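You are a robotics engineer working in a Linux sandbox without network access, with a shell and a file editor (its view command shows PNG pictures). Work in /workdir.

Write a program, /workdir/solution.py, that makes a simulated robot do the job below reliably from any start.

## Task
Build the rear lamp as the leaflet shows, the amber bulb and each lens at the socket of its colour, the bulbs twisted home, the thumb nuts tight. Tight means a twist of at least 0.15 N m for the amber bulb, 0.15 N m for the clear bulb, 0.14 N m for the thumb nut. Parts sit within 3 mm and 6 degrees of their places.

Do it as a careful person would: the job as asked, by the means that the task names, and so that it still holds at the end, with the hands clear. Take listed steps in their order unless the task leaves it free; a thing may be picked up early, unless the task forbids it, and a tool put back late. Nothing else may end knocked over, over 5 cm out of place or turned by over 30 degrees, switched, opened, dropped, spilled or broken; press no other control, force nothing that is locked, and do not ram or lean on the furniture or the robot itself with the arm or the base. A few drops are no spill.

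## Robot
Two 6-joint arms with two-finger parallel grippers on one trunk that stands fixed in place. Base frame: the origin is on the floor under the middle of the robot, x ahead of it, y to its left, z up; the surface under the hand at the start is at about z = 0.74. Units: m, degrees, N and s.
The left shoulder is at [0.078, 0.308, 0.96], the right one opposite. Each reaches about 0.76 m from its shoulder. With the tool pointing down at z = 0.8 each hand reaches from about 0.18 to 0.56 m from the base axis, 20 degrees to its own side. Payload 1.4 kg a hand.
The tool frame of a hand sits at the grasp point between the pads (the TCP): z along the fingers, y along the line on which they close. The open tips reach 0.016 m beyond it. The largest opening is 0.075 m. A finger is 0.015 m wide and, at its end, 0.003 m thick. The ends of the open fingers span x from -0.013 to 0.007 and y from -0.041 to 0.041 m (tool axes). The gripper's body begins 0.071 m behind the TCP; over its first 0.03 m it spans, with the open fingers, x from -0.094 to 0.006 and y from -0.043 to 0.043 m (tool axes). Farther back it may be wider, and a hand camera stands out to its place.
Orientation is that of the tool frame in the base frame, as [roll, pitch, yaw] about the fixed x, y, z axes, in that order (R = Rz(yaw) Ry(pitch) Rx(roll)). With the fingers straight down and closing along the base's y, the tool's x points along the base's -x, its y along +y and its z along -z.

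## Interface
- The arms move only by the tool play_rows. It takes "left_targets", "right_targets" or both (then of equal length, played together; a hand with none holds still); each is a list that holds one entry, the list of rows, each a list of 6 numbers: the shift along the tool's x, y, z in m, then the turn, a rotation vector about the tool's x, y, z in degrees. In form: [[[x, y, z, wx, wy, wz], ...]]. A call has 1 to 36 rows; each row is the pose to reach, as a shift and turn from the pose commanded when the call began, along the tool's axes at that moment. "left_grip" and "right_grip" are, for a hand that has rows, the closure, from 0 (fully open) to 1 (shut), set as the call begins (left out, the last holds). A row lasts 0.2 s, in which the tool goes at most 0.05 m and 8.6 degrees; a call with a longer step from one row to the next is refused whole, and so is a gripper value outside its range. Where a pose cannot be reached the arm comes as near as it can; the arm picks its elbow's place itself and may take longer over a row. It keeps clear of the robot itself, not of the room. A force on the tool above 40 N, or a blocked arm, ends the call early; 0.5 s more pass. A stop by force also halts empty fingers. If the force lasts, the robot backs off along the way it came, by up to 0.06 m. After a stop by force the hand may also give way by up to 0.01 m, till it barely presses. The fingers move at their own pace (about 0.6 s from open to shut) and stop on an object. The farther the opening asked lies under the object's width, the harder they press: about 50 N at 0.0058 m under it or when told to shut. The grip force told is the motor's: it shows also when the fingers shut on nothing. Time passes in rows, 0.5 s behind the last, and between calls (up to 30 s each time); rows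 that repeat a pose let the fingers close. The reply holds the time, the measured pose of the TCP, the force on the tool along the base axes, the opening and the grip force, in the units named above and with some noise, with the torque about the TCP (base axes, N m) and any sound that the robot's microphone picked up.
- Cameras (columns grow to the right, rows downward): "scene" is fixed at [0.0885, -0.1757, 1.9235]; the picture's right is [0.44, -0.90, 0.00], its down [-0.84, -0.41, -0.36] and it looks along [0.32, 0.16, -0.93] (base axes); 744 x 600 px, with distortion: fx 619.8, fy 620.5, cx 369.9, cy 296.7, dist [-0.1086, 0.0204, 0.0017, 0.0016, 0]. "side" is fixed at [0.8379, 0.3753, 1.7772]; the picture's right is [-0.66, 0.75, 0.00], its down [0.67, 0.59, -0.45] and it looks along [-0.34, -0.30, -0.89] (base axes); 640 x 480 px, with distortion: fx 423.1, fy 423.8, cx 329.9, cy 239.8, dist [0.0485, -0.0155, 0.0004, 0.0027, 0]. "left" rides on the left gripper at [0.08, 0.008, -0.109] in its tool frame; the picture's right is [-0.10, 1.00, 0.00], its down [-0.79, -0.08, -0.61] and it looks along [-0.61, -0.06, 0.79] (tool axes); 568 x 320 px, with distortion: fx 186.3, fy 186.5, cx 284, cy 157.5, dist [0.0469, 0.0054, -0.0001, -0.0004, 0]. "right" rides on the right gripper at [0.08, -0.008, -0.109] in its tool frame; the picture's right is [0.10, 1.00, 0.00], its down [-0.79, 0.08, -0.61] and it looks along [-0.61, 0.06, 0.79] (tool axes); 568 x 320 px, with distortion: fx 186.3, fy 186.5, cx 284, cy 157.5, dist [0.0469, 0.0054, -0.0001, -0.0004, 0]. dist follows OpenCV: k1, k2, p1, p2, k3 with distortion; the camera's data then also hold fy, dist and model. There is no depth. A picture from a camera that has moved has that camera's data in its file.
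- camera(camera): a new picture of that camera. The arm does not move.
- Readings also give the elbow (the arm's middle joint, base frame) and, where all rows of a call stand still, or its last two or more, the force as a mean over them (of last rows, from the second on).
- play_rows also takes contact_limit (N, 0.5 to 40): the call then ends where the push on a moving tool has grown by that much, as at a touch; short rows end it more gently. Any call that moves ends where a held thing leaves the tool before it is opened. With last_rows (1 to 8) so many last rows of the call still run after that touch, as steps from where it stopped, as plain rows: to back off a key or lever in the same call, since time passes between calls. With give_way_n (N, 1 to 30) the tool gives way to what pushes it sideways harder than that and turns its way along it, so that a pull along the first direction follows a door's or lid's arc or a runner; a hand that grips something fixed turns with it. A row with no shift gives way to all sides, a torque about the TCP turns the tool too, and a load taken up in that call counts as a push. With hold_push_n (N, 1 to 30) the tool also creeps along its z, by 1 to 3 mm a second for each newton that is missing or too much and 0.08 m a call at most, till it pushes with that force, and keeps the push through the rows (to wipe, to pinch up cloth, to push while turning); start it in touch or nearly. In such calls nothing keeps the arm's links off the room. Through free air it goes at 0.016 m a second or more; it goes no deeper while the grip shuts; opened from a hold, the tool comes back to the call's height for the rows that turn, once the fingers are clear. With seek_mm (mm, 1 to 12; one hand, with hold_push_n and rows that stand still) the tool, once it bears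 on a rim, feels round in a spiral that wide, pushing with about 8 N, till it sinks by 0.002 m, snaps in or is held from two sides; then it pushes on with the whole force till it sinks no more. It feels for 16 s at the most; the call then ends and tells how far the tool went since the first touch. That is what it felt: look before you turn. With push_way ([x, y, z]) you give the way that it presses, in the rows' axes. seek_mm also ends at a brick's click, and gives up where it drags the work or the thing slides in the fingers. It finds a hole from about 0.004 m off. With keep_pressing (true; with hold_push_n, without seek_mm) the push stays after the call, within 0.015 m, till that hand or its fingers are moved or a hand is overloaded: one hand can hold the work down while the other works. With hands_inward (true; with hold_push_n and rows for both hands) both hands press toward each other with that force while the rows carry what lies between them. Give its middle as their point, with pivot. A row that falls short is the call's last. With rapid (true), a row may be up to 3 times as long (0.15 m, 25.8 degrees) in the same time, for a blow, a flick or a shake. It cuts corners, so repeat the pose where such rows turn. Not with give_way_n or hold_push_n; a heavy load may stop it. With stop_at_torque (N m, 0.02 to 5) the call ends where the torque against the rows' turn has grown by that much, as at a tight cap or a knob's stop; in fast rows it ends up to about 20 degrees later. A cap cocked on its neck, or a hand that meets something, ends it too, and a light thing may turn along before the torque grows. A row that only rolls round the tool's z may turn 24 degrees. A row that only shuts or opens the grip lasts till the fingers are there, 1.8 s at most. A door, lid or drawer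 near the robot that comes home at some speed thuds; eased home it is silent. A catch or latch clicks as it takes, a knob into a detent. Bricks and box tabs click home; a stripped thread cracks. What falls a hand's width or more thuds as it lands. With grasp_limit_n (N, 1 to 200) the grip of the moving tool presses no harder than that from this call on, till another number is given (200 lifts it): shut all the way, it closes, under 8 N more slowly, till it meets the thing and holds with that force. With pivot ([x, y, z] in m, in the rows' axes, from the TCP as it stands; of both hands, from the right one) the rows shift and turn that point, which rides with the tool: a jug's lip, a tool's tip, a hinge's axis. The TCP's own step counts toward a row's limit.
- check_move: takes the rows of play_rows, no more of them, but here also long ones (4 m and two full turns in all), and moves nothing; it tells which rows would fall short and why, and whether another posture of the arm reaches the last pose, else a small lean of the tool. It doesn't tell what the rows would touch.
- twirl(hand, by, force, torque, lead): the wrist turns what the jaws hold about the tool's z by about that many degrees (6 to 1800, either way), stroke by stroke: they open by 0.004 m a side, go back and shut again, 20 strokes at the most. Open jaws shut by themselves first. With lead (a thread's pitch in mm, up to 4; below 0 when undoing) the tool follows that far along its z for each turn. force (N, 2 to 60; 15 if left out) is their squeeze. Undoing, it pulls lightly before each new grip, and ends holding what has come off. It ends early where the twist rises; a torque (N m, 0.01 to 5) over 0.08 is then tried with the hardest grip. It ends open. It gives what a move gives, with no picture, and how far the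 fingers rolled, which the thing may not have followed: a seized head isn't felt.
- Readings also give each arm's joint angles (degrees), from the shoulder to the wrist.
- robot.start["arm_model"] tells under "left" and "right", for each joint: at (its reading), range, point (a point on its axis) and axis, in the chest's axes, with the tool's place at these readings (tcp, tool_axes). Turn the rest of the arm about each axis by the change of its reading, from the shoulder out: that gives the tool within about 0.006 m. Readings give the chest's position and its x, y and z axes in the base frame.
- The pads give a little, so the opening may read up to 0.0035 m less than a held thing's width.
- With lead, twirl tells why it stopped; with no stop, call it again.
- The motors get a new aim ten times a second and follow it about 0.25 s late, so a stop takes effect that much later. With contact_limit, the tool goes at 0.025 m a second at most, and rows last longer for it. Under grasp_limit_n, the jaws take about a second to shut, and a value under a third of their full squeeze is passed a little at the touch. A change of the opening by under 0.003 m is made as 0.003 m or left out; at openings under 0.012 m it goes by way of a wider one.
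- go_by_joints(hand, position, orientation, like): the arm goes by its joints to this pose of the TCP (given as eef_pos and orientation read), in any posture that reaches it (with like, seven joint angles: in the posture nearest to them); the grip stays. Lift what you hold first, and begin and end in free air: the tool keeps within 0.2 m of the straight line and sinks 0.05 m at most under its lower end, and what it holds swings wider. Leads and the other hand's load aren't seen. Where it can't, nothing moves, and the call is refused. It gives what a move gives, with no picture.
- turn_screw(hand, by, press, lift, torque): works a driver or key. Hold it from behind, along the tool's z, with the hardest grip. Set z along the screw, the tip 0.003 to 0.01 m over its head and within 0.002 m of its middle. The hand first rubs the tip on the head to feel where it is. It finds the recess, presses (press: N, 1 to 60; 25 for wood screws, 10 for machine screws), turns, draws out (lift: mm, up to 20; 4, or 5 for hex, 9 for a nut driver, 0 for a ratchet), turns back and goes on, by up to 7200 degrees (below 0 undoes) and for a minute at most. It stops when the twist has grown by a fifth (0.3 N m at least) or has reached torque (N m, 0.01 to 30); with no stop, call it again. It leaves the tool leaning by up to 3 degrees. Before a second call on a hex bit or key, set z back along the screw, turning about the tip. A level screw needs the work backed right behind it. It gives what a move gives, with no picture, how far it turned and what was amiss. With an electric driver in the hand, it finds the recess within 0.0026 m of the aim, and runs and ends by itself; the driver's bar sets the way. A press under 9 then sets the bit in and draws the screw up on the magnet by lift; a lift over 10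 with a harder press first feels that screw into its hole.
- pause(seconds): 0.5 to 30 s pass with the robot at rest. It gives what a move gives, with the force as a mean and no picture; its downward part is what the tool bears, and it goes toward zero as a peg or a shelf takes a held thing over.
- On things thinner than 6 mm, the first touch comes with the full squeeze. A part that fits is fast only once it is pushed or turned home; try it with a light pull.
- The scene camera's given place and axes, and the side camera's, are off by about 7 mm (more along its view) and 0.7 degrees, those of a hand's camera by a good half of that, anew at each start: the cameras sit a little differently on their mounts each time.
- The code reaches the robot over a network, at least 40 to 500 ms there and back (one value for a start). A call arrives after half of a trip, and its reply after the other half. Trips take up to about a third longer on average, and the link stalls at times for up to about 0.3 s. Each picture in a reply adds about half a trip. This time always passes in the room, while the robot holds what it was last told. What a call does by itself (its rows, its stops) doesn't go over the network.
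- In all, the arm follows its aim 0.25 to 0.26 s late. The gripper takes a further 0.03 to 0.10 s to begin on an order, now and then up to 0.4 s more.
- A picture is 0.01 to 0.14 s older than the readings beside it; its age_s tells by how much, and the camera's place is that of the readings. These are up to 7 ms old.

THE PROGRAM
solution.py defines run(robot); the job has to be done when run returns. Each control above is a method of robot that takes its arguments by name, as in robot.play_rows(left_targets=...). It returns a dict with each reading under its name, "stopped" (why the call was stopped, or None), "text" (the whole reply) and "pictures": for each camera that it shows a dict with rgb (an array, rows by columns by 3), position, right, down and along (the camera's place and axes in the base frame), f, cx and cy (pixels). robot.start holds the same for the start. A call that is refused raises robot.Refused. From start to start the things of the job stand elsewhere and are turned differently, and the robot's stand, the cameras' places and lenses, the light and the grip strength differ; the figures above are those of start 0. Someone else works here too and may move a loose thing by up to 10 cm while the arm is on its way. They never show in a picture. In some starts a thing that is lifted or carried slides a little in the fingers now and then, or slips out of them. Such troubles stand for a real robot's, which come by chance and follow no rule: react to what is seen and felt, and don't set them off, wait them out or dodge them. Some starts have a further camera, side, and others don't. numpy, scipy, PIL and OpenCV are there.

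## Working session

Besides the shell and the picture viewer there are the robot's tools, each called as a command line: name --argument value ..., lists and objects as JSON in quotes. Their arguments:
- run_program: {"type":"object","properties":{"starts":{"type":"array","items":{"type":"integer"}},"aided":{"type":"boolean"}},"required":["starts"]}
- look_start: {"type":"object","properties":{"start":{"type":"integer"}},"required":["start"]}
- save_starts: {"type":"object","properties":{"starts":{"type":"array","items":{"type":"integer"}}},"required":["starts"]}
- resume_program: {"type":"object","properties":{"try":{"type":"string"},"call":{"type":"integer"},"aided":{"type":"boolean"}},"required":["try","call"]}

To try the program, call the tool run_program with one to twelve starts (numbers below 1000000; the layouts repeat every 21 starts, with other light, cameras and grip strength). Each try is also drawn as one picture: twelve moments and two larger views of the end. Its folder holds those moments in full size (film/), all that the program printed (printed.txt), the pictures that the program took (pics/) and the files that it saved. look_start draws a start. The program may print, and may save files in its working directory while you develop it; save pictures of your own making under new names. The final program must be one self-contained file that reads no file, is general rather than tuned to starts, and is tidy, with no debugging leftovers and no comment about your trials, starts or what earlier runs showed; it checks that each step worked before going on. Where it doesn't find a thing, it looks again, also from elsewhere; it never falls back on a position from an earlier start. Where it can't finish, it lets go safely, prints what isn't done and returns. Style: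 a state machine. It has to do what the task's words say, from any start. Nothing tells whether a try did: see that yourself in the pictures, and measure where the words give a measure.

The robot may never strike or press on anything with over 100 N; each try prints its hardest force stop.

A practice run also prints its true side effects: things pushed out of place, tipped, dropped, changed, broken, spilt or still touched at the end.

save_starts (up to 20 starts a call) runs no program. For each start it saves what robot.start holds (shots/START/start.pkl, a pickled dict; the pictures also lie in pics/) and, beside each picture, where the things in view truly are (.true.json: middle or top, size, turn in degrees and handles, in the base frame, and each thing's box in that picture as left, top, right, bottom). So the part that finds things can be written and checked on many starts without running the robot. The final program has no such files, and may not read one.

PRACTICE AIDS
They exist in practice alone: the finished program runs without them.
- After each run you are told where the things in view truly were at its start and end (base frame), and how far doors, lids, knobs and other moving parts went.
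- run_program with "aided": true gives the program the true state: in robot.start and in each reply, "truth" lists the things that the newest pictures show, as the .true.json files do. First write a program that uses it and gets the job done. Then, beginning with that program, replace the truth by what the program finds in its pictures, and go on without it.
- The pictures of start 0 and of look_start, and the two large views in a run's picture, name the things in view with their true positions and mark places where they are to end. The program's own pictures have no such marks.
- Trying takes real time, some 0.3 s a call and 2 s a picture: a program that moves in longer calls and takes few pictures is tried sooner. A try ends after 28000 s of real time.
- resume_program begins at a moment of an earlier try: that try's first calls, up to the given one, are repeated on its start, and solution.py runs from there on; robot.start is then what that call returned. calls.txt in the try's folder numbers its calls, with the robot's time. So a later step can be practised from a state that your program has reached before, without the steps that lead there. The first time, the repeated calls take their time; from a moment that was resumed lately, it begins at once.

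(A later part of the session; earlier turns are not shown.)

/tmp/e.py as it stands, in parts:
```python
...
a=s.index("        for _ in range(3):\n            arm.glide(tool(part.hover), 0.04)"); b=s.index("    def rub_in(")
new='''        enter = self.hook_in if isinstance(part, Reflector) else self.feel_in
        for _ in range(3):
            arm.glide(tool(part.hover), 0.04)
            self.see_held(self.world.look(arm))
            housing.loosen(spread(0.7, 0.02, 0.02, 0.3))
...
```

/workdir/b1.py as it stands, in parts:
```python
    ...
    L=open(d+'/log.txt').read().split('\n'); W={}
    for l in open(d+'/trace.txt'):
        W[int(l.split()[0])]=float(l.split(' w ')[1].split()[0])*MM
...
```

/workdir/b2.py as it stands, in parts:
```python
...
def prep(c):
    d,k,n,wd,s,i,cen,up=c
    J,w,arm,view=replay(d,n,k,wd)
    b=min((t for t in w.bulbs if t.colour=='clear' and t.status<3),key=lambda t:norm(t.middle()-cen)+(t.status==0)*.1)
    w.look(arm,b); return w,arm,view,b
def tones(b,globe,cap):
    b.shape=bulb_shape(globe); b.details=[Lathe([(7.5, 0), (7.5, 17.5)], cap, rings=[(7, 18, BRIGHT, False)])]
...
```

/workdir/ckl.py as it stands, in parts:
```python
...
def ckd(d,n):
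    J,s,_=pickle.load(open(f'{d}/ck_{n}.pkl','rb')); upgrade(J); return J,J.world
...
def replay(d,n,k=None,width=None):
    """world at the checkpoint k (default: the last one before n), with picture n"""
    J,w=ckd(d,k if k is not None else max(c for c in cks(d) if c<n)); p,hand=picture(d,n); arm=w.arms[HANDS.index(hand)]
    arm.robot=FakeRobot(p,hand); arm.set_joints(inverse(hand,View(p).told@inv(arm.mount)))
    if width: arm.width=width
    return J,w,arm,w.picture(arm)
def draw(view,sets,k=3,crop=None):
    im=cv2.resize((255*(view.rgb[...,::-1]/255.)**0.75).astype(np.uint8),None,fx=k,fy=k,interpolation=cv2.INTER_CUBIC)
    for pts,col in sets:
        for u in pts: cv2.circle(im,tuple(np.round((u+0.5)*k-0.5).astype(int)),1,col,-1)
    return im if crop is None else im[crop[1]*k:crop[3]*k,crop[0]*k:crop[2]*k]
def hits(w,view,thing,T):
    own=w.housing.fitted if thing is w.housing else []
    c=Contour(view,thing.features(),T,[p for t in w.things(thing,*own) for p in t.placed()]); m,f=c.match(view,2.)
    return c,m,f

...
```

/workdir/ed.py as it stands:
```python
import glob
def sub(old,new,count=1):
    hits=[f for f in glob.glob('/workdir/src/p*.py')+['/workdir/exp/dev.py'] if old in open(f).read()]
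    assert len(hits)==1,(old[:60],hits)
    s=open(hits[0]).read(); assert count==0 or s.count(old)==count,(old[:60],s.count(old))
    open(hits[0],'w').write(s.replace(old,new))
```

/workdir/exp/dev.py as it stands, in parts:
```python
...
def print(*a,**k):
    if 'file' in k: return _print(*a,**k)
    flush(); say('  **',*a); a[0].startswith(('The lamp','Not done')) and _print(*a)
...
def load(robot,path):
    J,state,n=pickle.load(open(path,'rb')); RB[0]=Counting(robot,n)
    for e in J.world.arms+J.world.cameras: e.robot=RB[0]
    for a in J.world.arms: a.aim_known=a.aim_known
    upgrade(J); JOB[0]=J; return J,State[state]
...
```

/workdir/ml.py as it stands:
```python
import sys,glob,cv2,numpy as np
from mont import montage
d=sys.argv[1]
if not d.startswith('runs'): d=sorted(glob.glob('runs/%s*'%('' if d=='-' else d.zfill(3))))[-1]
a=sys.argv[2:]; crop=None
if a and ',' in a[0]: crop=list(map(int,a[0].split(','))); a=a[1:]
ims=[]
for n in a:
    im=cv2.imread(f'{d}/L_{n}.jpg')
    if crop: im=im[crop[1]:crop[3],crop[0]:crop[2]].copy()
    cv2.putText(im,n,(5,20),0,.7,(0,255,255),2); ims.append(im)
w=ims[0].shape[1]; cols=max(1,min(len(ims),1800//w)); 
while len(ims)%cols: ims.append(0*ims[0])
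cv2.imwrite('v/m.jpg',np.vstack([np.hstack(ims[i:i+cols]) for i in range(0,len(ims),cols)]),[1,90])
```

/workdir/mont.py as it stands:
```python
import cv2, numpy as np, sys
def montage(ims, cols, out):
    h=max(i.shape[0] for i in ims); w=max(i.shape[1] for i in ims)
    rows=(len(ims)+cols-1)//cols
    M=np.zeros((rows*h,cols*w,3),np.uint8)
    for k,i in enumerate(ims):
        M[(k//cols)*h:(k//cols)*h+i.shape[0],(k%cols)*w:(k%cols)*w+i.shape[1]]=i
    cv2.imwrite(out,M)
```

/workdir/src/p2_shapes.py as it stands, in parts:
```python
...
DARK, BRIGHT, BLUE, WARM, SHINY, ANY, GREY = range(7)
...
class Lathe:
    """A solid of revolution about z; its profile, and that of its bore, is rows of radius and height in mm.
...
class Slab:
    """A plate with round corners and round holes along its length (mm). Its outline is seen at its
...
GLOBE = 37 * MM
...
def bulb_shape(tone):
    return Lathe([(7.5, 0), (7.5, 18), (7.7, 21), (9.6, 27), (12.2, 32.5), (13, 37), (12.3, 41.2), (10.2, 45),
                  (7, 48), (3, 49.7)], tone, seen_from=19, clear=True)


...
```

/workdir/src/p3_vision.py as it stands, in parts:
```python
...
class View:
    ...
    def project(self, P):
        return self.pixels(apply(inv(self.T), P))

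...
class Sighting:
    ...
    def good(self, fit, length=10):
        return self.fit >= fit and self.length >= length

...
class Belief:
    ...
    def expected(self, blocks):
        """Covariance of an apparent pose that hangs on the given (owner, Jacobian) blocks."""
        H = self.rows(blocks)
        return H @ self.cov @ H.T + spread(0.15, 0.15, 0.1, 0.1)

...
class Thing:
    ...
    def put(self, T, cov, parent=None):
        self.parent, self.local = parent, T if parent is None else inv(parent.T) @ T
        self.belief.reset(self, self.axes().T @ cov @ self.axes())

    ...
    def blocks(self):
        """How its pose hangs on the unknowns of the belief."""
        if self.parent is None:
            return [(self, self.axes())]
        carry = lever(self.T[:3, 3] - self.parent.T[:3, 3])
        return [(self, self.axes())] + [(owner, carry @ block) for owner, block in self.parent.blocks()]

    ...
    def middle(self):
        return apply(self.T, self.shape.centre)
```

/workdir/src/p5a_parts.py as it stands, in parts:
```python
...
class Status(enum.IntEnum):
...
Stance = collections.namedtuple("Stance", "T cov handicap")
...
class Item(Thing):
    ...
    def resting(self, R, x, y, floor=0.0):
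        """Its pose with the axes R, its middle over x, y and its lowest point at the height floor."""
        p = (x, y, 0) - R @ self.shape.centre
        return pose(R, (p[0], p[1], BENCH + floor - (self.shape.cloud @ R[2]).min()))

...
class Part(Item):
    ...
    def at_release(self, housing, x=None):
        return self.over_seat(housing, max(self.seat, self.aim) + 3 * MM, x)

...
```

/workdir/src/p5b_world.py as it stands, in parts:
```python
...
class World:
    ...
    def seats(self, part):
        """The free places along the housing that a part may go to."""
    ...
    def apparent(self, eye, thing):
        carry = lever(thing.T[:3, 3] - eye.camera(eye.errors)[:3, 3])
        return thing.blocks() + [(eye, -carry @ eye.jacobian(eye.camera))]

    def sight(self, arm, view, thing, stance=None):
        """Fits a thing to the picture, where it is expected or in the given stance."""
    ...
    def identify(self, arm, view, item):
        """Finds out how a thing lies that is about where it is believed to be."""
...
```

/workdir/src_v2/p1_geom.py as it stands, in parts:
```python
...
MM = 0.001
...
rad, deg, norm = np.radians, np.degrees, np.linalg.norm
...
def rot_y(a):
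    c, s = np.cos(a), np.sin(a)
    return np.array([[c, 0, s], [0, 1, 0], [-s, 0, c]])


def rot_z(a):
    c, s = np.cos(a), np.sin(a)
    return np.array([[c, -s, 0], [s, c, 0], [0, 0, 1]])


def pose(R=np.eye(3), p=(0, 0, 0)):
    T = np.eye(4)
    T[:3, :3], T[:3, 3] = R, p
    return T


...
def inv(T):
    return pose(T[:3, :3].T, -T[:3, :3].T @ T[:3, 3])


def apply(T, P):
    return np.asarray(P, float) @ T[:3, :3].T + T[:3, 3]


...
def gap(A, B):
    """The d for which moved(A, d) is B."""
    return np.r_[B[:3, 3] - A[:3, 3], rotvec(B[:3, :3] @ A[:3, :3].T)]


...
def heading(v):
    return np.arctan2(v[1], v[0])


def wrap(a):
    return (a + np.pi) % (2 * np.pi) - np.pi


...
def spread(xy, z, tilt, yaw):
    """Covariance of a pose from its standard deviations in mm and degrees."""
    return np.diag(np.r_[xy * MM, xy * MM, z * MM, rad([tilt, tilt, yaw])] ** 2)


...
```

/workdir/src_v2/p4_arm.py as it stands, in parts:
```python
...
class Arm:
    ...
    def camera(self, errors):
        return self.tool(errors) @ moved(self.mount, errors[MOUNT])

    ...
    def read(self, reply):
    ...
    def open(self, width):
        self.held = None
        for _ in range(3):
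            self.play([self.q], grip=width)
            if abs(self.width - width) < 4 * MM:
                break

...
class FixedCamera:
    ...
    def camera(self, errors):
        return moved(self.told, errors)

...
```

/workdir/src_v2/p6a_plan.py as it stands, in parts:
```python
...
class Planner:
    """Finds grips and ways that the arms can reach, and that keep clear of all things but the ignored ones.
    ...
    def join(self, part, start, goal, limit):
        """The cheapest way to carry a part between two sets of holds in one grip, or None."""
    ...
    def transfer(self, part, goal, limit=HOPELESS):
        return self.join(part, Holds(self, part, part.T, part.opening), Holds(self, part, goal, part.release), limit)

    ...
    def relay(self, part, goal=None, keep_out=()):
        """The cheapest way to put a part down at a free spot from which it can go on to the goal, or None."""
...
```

```bash
cd /workdir && cat > b3.py <<'E'
from b2 import *
HEAD={(1,0):12,(1,1):138,(2,0):132,(2,1):-2,(3,0):166,(4,0):5,(4,1):-105,(6,0):143}
C=pickle.load(open('b1.pkl','rb')); REF=pickle.load(open('b2.pkl','rb'))
def ref(i,w,arm,view,b):
    c=C[i]
    if c[7]: return REF[i]
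    T=REF[i]; h=rad(HEAD[c[4],c[5]])
    if abs(wrap(heading(T[:3,2])-h))<rad(7): return T
    g=apply(T,(0,0,GLOBE)); return pose(rot_z(h-heading(T[:3,2])),g)@pose(p=-g)@T
if __name__=='__main__':
    ims=[]; seen=collections.Counter()
    for i,c in enumerate(C):
        seen[c[4],c[5]]+=1
        if seen[c[4],c[5]] not in (2,6) or len(ims)>=15: continue
        w,arm,view,b=prep(c); tones(b,ANY,ANY); T=ref(i,w,arm,view,b); view.T=arm.camera(arm.errors)
        k,m,f=hits(w,view,b,T); ok=f&(np.abs(m)<k.tolerance); u=np.clip(view.project(apply(T,[b.shape.centre]))[0].astype(int),35,(533,285))
        ims.append(draw(view,[(k.at[ok],(0,255,0)),(k.at[~ok],(0,0,255))],5,(u[0]-35,u[1]-35,u[0]+35,u[1]+35)))
    cv2.imwrite('v/m.jpg',np.vstack([np.hstack(ims[i:i+5]) for i in (0,5,10)]),[1,92])
E
python3 b3.py
```

```text
(no output)
```

View /workdir/v/m.jpg

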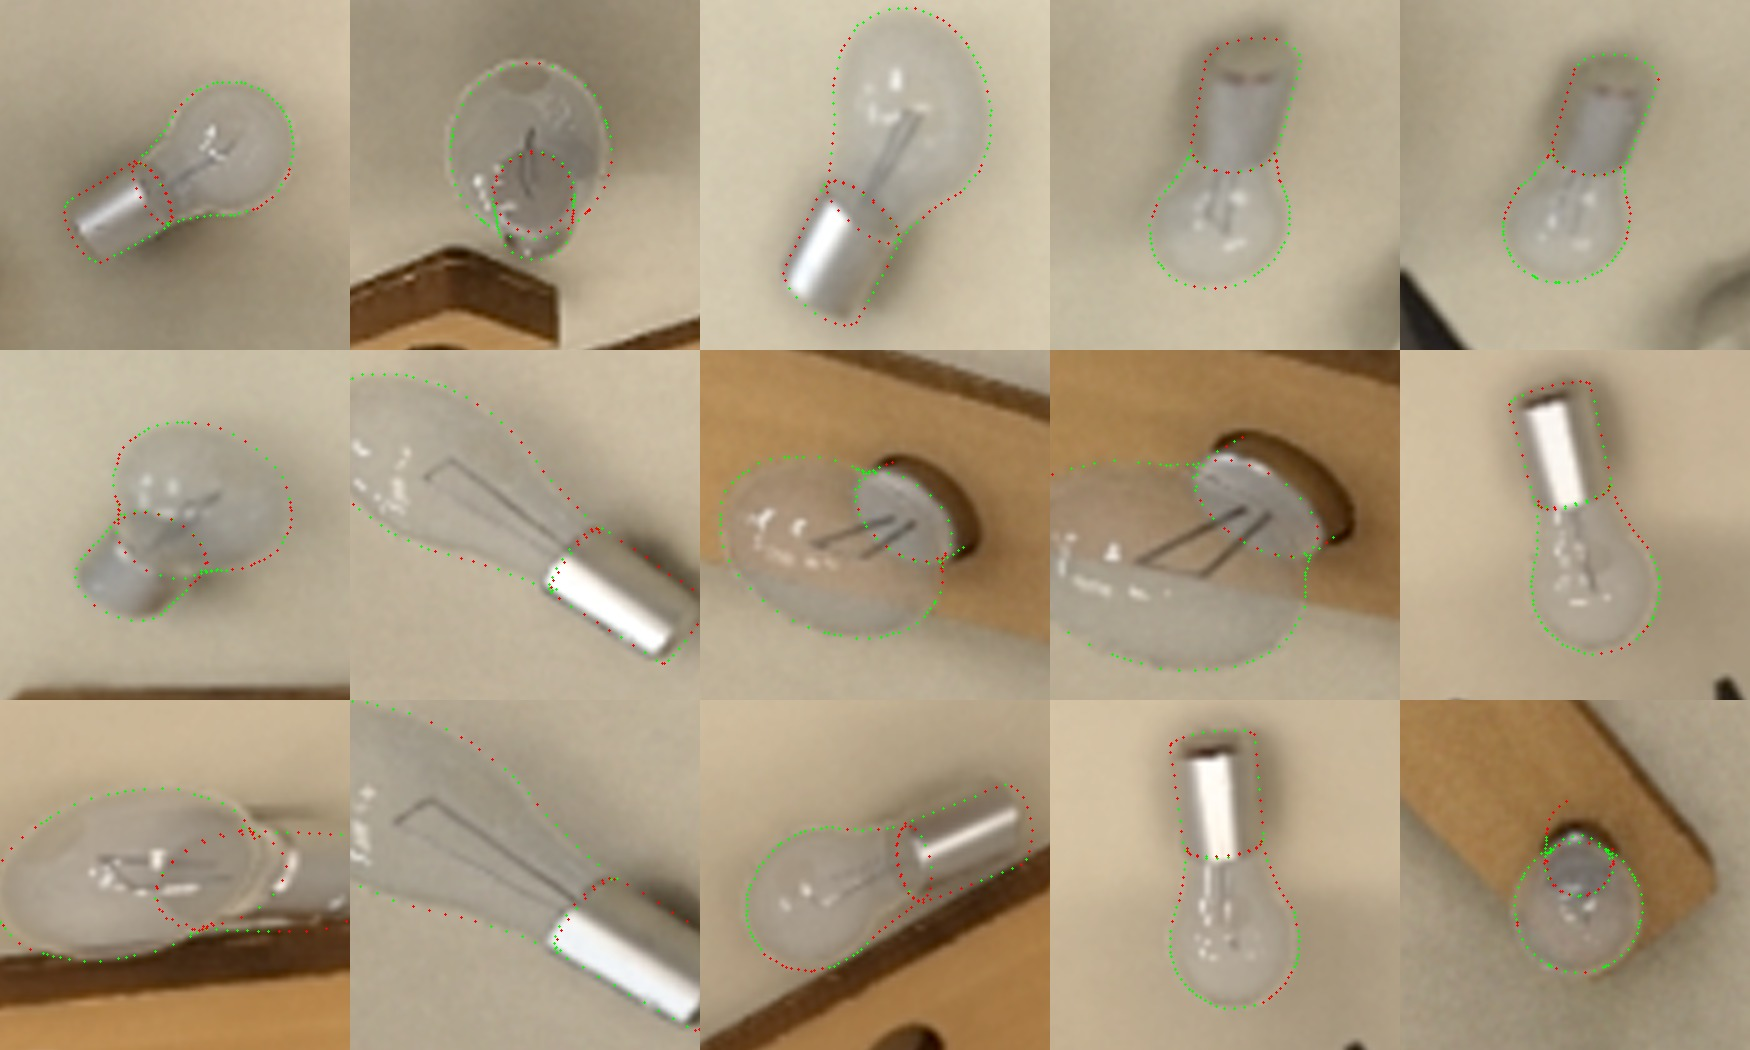

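```bash
cd /workdir && cat > ed1.py <<'E'
from ed import sub
sub('''ANY: [4, 5, 6], GREY: [4, 5, 6]}''','''ANY: [4, 5, 6], GREY: [7]}''')
sub('''light / 8, a / 4, b / 4])
''','''light / 8, a / 4, b / 4,
                                  -b / (light + 16) / 0.05])
''')
sub('''    return norm(steps, axis=0) if tone in (ANY, GREY) else np.max(steps, axis=0)''','''    return norm(steps, axis=0) if tone == ANY else np.max(steps, axis=0)''')
sub('''BEZEL: Slab(306, 80, 25, 6, GREY, seen_at=4.5)}''','''BEZEL: Slab(306, 80, 25, 6, ANY, seen_at=4.5)}''')
sub('''"clear": bulb_shape(GREY)}''','''"clear": bulb_shape(ANY)}''')
E
python3 ed1.py; cat > b4.py <<'E'
from b3 import *
import time
def cap(r,tone,z0=0,z1=17.5,ring=None,clear=False): return Lathe([(r,z0),(r,z1)],tone,rings=[(7,18,ring,False)] if ring is not None else [],clear=clear)
V={'old':(ANY,[cap(7.5,ANY,ring=BRIGHT)]),
   'core':(ANY,[cap(7.5,None,ring=ANY,clear=True),cap(5,GREY,2,17)]),
   'core2':(ANY,[cap(7.5,None,ring=ANY,clear=True)]+[cap(5,GREY,2,17)]*2),
   'core2n':(ANY,[cap(5,GREY,2,17)]*2),
   'core2g':(ANY,[cap(7.5,None,ring=GREY,clear=True)]+[cap(5,GREY,2,17)]*2),
   'both':(ANY,[cap(7.5,ANY,ring=ANY,clear=True)]+[cap(5,GREY,2,17)]*2),
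}
exec(open('b4v.py').read()) if os.path.exists('b4v.py') else None
R=collections.defaultdict(list)
for i,c in enumerate(C):
    if c[7] and i%3 or (c[4]==2 and i%2): continue
    w0,arm0,view,b0=prep(c); T=ref(i,w0,arm0,view,b0); arm0.robot=None; blob=pickle.dumps((w0,arm0,b0))
    for name in sys.argv[1:]:
        w,arm,b=pickle.loads(blob); rng=np.random.default_rng(i)
        b.shape=bulb_shape(V[name][0]); b.details=V[name][1]
        x,y=apply(T,b.shape.centre)[:2]+rng.normal(0,3*MM,2)
        b.put(b.resting(rot_z(rng.uniform(0,7))@rot_y(rad(82)),x,y),spread(5,.3,.1,2)); b.status=Status.SPOTTED
        got=[]; take=w.take_in; w.take_in=lambda e,v,t,s:(got.append(s),take(e,v,t,s))
        ok=w.identify(arm,view,b)
        err=deg(np.arccos(np.clip(got[0].T[:3,2]@T[:3,2],-1,1))) if ok else -1
        if ok and norm(apply(got[0].T,(0,0,GLOBE))-apply(T,(0,0,GLOBE)))>5*MM: err+=500
        R[name].append((err,got[0].fit if ok else 0,i))
for name,v in R.items():
    e,f,i=np.array(v).T; good=(e>=0)&(e<10)
    print(name,'n',len(e),'good',good.sum(),'median err %.1f fit %.2f'%(np.median(e[good]),np.median(f[good])),'rejected',i[e<0].astype(int).tolist(),'wrong',' '.join(f'{k:.0f}:{a:.0f}/{b:.2f}' for a,b,k in v if a>=10))
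E
(python3 b4.py old core core2 > o1.txt 2>&1 &) ; time python3 b4.py core2n core2g both > o2.txt 2>&1; sleep 10; cat o1.txt o2.txt
```

```text
old n 62 good 46 median err 1.9 fit 0.76 rejected [24, 39, 44, 52, 54, 67, 73, 84] wrong 7:538/0.73 10:20/0.62 38:16/0.72 41:23/0.69 57:11/0.75 66:14/0.71 77:23/0.83 79:52/0.73
core n 62 good 54 median err 3.3 fit 0.77 rejected [73] wrong 7:538/0.73 42:14/0.74 43:16/0.67 44:593/0.64 62:13/0.71 78:12/0.72 89:22/0.78
core2 n 62 good 50 median err 4.4 fit 0.74 rejected [14, 38, 52] wrong 6:24/0.63 7:36/0.62 8:11/0.81 28:12/0.71 42:86/0.67 57:11/0.75 77:13/0.69 78:43/0.57 86:504/0.61
core2n n 62 good 48 median err 5.0 fit 0.78 rejected [7, 14, 38, 43, 52, 77] wrong 8:11/0.84 28:12/0.68 42:86/0.68 57:11/0.79 62:14/0.72 63:18/0.63 78:522/0.69 86:11/0.66
core2g n 62 good 46 median err 4.5 fit 0.72 rejected [7, 14, 38, 48] wrong 6:17/0.60 28:12/0.69 42:85/0.68 43:13/0.59 52:508/0.62 57:11/0.71 62:14/0.66 63:10/0.59 77:67/0.63 78:19/0.62 79:647/0.65 86:504/0.60
both n 62 good 55 median err 3.3 fit 0.69 rejected [7, 43, 78] wrong 8:10/0.70 42:87/0.68 62:11/0.61 77:88/0.66
real	8m19.300s
user	8m7.151s
sys	0m10.196s
```

```bash
cd /workdir && cat > ed1.py <<'E'
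from ed import sub
sub('''BULB_CAP = {colour: Lathe([(7.5, 0), (7.5, 17.5)], tone, rings=[(7, 18, BRIGHT, False)])
            for colour, tone in (("amber", ANY), ("clear", GREY))}''','''# A chrome cap mirrors the bench at its sides, and shows mostly by a grey stripe along its middle.
BULB_CAP = {"amber": [Lathe([(7.5, 0), (7.5, 17.5)], ANY, rings=[(7, 18, BRIGHT, False)])],
            "clear": [Lathe([(7.5, 0), (7.5, 17.5)], ANY, rings=[(7, 18, ANY, False)], clear=True)]
                     + [Lathe([(5, 2), (5, 17)], GREY)] * 2}''')
sub('''colour, [BULB_CAP[colour]]''','''colour, BULB_CAP[colour]''')
E
python3 ed1.py; grep -n "^FETCH\|no way" runs/049_start4/log.txt | sed -n '7,10p'; grep -n -B14 -m1 "no way" runs/049_start2/log.txt | cut -c1-170; cat > t22.py <<'E'
from ckl import *
d='runs/049_start4'; L=open(d+'/log.txt').read().split('\n'); i=next(i for i,l in enumerate(L) if 'no way' in l); k=int(re.search(r'@(\d+)',L[i-1]).group(1))
J,w=ckd(d,k); b=J.item; print(k,b.middle()*1e3,deg(heading(b.T[:3,2])),w.blocks[1].middle()*1e3,deg(heading(w.blocks[1].T[:3,0])),w.blocks[1].status)
goal=b.at_release(w.housing,w.seats(b)[0])
for len_ in (False,True):
  for op in (40,36,33):
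    b.opening=op*MM; P=Planner(w,b,lenient=len_); a=P.transfer(b,goal); r=P.relay(b,goal); print(len_,op,a and round(a.cost,1),r and round(r.cost,1))
E
python3 t22.py
```

```text
157:FETCH clear bulb @276 t525
181:FETCH clear bulb @327 t623
182:  ** fetch: there is no way to bring the clear bulb to its seat
189:FETCH clear bulb @337 t644
265-  stir [ 2.4 -2.1  4.6] [-4.1  6.3  2.5]
266-  settled [-0.7  0.   0.3] 0
267-  L471 housing? 0.66/350e[-5,2,0] | red lens 0.77/21e[-4,2,1] | nut 0.70/72e[-6,3,0] | nut 0.72/46e[-5,2,0] | clear bulb 0.71/47e[0,1,0]t4/1
268-  stir [ 1.1 -1.1  7.4] [-2.   3.9  3. ]
269-  stir [ 2.8 -0.8  4.9] [-3.3  5.9  1.9]
270-  ** fit: the clear bulb does not go in
271-RECOVER clear bulb @475 t887
272-  L477 red lens 0.91/73e[-4,2,1] | nut 0.84/56e[-5,2,0] | clear bulb? 0.48~0.40/48e[0,1,0]t2/1
273-  L479 clear bulb? 0.53>0.56/45e[-3,4,-2]t84/82
274-  release clear bulb off [-3.2  0.   0.4] tilt 0.3 F [-8.7  4.2  5.3]
275-  L483 clear bulb 0.58~0.72/35e[-7,6,0]t81/82
276-INSPECT housing @483 t901
277-  L488 housing 0.82~0.82/423e[-6,3,0]
278-FETCH clear bulb @488 t917
279:  ** fetch: there is no way to bring the clear bulb to its seat
327 [446.5 186.3 751.1] -108.15020965644692 [485.1 176.6 748. ] 88.0 1
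False 40 None None
False 36 5.4 4.9
False 33 5.0 4.5
True 40 7.0 6.4
True 36 5.4 5.4
True 33 5.0 4.5
```

```bash
cd /workdir && sed -n '222,269p' runs/049_start2/log.txt | sed -E 's/ (red lens|nut|amber lens|clear lens|seal|bezel)\?? [0-9][^|]*\|//g' | cut -c1-150; grep -B7 -A3 "reflector does not" runs/049_start2/log.txt | sed -E 's/ (red lens|nut|amber lens|clear lens|seal|bezel)\?? [0-9][^|]*\|//g' | cut -c1-150
```

```text
RECOVER clear bulb @388 t711
INSPECT clear bulb @390 t714
  L393 clear bulb 0.68>0.71/59e[-3,5,-1]t82/81
FETCH clear bulb @393 t719
  pick clear bulb [472.6 519.7 749.5] left cost 4.6 lean 41 pitch 40 -> [ 460.7 -117.1  756.9]
  L397 clear bulb? 0.42>0.52/63e[-3,5,-1]t82/81
  ** fetch: the clear bulb is not where it was
RECOVER clear bulb @397 t725
INSPECT clear bulb @399 t730
  L402 clear bulb 0.72>0.75/60e[-5,4,-1]t82/79
FETCH clear bulb @402 t733
  pick clear bulb [470.7 518.5 749.6] left cost 6.3 lean 34 pitch 45 -> [ 460.7 -117.1  756.9]
  L406 clear bulb 0.70~0.74/58e[-5,4,-2]t82/79
  L408 clear bulb 0.59~0.58/69e[-4,5,-2]t82/78
  settled [ 0.1 -0.1  2.9] 5
  shut 23.8 29.2 z23
  L418 clear bulb 0.61/47e[-5,3,-2]t81/78
FIT clear bulb @418 t764
  L421 housing 0.70~0.70/219e[-4,3,0] | clear bulb? 0.36>0.49/51e[-2,-5,-1]t4/1
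  L423 housing 0.71/256e[-4,3,0] | clear bulb 0.57~0.64/48e[-1,-4,-2]t3/1
  settled [ 0.7  1.  -0.5] 5
  stir [ 3.8 -2.   5.3] [0.6 0.  4.6]
  stir [ 2.4 -3.1  3.6] [-4.8  4.1  1.7]
  L434 housing? 0.70/258e[-4,3,0] | clear bulb? 0.47~0.38/48e[-2,-4,-1]t2/0
  settled [1.1 0.7 1.3] 5
  stir [ 4.6 -3.3  5.5] [0.9 0.3 3.5]
  stir [ 1.3 -2.2  4.1] [-4.3  5.1  1.9]
  settled [ 0.4  0.  -0.7] 0
  L445 housing? 0.68/254e[-4,2,0] | clear bulb? 0.48>0.48/50e[-2,-3,-1]t2/0
  stir [ 1.5 -0.3  5.7] [-5.8  5.1  3. ]
  stir [ 2.5 -2.1  4.2] [-5.   4.6  1.9]
  ** fit: the clear bulb does not go in
RECOVER clear bulb @449 t835
  L451 clear bulb? 0.39~0.37/46e[-2,-4,-1]t1/1
FIT clear bulb @451 t837
  L453 housing 0.71~0.71/300e[-5,2,0] | clear bulb 0.61/47e[0,1,-1]t3/3
  L455 housing? 0.65/334e[-5,2,0] | clear bulb 0.60~0.69/45e[0,1,-1]t1/1
  settled [ 0.4 -0.7  0.9] 3
  stir [ 4.2 -2.8  3.9] [0.6 0.  3. ]
  stir [ 2.  -2.   4.9] [-3.7  5.9  1.6]
  L464 housing? 0.64/335e[-5,2,0] | clear bulb 0.67/47e[1,-1,0]t2/2
  settled [-0.5 -0.6  0.2] 1
  stir [ 3.8 -3.5  4.7] [1.7 0.8 4. ]
  stir [ 2.4 -2.1  4.6] [-4.1  6.3  2.5]
  settled [-0.7  0.   0.3] 0
  L471 housing? 0.66/350e[-5,2,0] | clear bulb 0.71/47e[0,1,0]t4/1
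  stir [ 1.1 -1.1  7.4] [-2.   3.9  3. ]
  stir [ 2.8 -0.8  4.9] [-3.3  5.9  1.9]
  L180 housing 0.67~0.67/388e[-4,0,0] | refl 0.76/102e[-5,0,-1]t1/1
  L182 housing? 0.60/366e[-4,0,0] | refl 0.67/102e[-4,0,0]t1/1
  settled [ 0.6  0.9 -0.8] 1
  L188 housing? 0.64/350e[-4,0,0] | refl 0.71/75e[-6,0,1]t5/4
  settled [ 0.3  0.5 -0.8] 0
  L193 housing? 0.60/296e[-4,0,0] | refl 0.77/97e[-7,1,2]t4/1
  settled [ 0.9 -0.2  0.4] 2
  ** fit: the reflector does not go in
RECOVER reflector @198 t359
  L200 refl 0.64/75e[-9,0,1]t7/10
FIT reflector @200 t361
  L202 housing 0.77~0.77/160e[-4,1,0] | refl 0.33>0.77/75e[-9,6,2]t4/1
  L204 housing? 0.60/261e[-5,1,0] | refl 0.59>0.79/91e[-7,5,2]t3/1
  settled [-0.7 -0.4 -1.6] 0
  L209 housing? 0.61/267e[-5,1,0] | refl 0.76/103e[-7,5,4]t3/1
  settled [-0.4 -0.4  0.5] 0
  L214 housing? 0.61/282e[-5,1,0] | refl 0.77/104e[-8,6,3]t4/0
  settled [-0.2  0.3 -0.7] 0
  ** fit: the reflector does not go in
RECOVER reflector @217 t391
  L219 refl? 0.49>0.61/101e[-9,6,2]t7/10
  L221 refl? 0.53~0.49/76e[-6,6,1]t4/0
```

```bash
cd /workdir && python3 ml.py runs/049_start2 290,0,850,420 182 200 204 418 423 455
```

```text
(no output)
```

View /workdir/v/m.jpg

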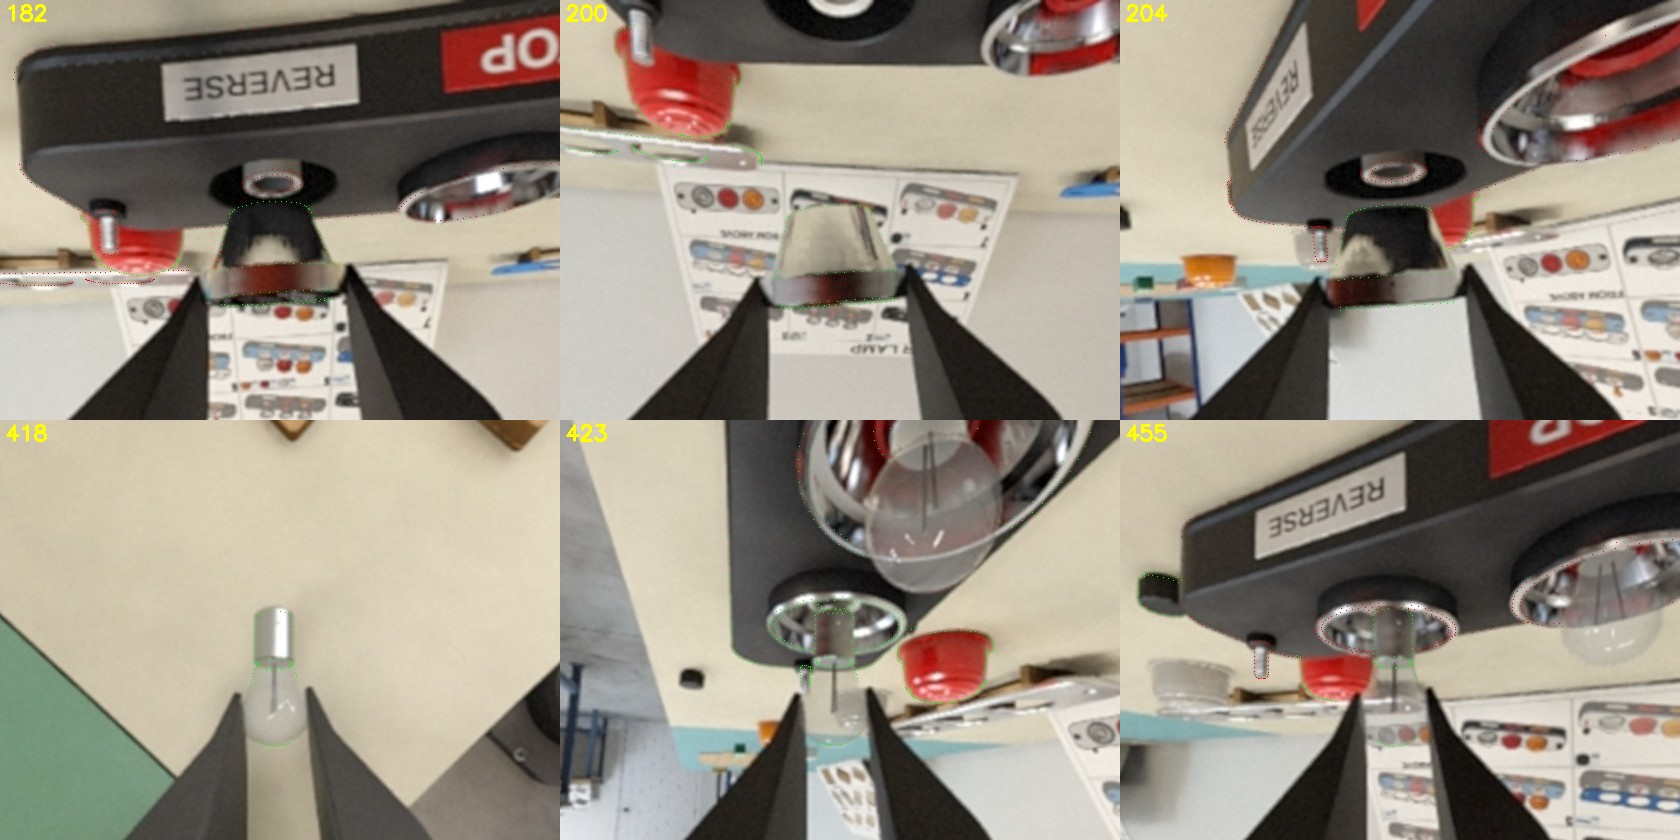

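```bash
cd /workdir && cat > t23.py <<'E'
from ckl import *
def wd(d,n):
    W={int(l.split()[0]):float(l.split(' w ')[1].split()[0])*MM for l in open(d+'/trace.txt')}
    return W[max(c for c in W if c<n)]
if __name__=='__main__':
  for a in sys.argv[1:]:
    r,n=a.split(':'); d='runs/'+r; n=int(n)
    J,w,arm,view=replay(d,n,None,wd(d,n)); H=w.housing
    cov=w.belief.expected(w.apparent(arm,H)); s=w.sight(arm,view,H)
    tcp=apply(inv(H.T),arm.T[:3,3])
    def at(s): return (apply(s.T,tcp)-arm.T[:3,3])*1e3
    o=f'{a} q{deg(arm.q).round()} sd{np.sqrt(np.diag(cov))[:3]*1e3}{deg(np.sqrt(np.diag(cov))[3:])} fit {s.fit:.2f} {at(s)}'
    for xy,t in ((2,.5),(4,1.5)):
        s=w.sight(arm,view,H,Stance(H.T,spread(xy,xy,t,t),0)); o+=f' | {s.fit:.2f} {at(s)}{deg(gap(H.T,s.T)[3:])}'
    print(o.replace('  ',' '))
E
python3 t23.py 049_start2:{180,182,202,204,421,423,453,455}
```

```text
049_start2:180 q[-56. 56. 59. 34. -41. -55.] sd[2.3 2.3 0.8][0.2 0.3 1. ] fit 0.69 [3.1 0.5 2. ] | 0.70 [3.4 0.5 2.1][-0.1 0.4 0.5] | 0.69 [3.6 0.5 2.1][-0.1 0.4 0.5]
049_start2:182 q[-55. 59. 61. 30. -41. -55.] sd[2.2 2.2 0.8][0.2 0.3 1. ] fit 0.61 [ 3.1 2.6 -0.1] | 0.64 [3. 2.6 0.1][-0.  0.3 0.5] | 0.63 [ 3.2 2.9 -0.1][-0.2 0.3 0.3]
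049_start2:202 q[-47. 41. 93. -9. -2. -6.] sd[1.5 1.5 0.7][0.2 0.2 0.6] fit 0.77 [-0.5 0.2 -0.8] | 0.77 [ 0.1 0.3 -0.8][-0.1 0.5 0. ] | 0.77 [ 0.4 0.5 -0.6][-0.1 0.7 0. ]
049_start2:204 q[-47. 46. 95. -18. -1. -5.] sd[1.5 1.5 0.8][0.2 0.2 0.6] fit 0.59 [-0.9 -0. -1.7] | 0.63 [-0.7 0. -1.7][0.1 0.7 0.1] | 0.61 [-0.7 0. -1.7][0.1 0.8 0.2]
049_start2:421 q[-41. 45. 77. 16. 19. 13.] sd[3.1 3.1 0.7][0.2 0.2 3.3] fit 0.72 [-0.8 0.6 -2.3] | 0.70 [-0.1 0.5 -2.9][-0.2 0.4 0.2] | 0.70 [ 0.8 0.5 -2.7][-0.1 1.  0.3]
049_start2:423 q[-42. 49. 80. 10. 20. 12.] sd[3.1 3.1 0.7][0.2 0.2 3.3] fit 0.74 [-1.7 -0.1 -2.5] | 0.75 [-1.7 -0.2 -2.7][-0.2 -0.  0.2] | 0.73 [-1.6 0.1 -2.8][-0.2 0.1 0.2]
049_start2:453 q[-51. 45. 77. 16. -20. -33.] sd[1.4 1.4 0.6][0.2 0.2 0.6] fit 0.72 [ 0.2 1.5 -1.7] | 0.70 [ 0.4 1.5 -1.9][ 0.1 -0.  0. ] | 0.71 [ 0.3 1.6 -2. ][ 0.1 -0.1 -0. ]
049_start2:455 q[-51. 48. 83.  6. -21. -31.] sd[1.4 1.4 0.6][0.2 0.2 0.6] fit 0.64 [ 0.6 1. -0.6] | 0.67 [ 0.4 0.9 -0.2][ 0.2 0.4 -0. ] | 0.65 [ 0.6 1. -0.4][ 0.2 0.3 -0. ]
```

```bash
cd /workdir; ls; wc -l src/*.py
```

```text
__pycache__
a1.py
a2.py
b1.pkl
b1.py
b2.pkl
b2.py
b3.py
b4.py
bias.py
build.py
ck
ckl.py
d1.py
e1.pkl
e1.py
e2.py
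e3.py
e4.py
e5.py
ed.py
ed1.py
exp
f1.py
fw.py
geo.py
k0.py
kin.py
last.sh
lib.py
looks.py
ml.py
mont.py
o1.txt
o2.txt
off.py
pics
pr.py
pr2.py
probe2.pkl
q1.py
q2.py
q3.py
q4.py
r1.py
r2.py
r3.py
r4.py
runs
s1.py
shots
snaps.py
solution.py
src
src_v1
src_v2
start0
t1.py
t10.py
t11.py
t12.py
t13.py
t14.py
t15.py
t16.py
t17.py
t18.pkl
t18.py
t19.py
t2.pkl
t2.py
t20.py
t21.py
t22.py
t23.py
t3.pkl
t3.py
t4.pkl
t4.py
t5.py
t6.py
t7.py
t8.py
t9.py
tab.py
tr.sh
v
vis.py
   170 src/p1_geom.py
   206 src/p2_shapes.py
   331 src/p3_vision.py
   277 src/p4_arm.py
    72 src/p4b_survey.py
   309 src/p5a_parts.py
   209 src/p5b_world.py
   206 src/p6a_plan.py
    99 src/p6b_drag.py
   314 src/p7_hands.py
   258 src/p8_job.py
  2451 total
```

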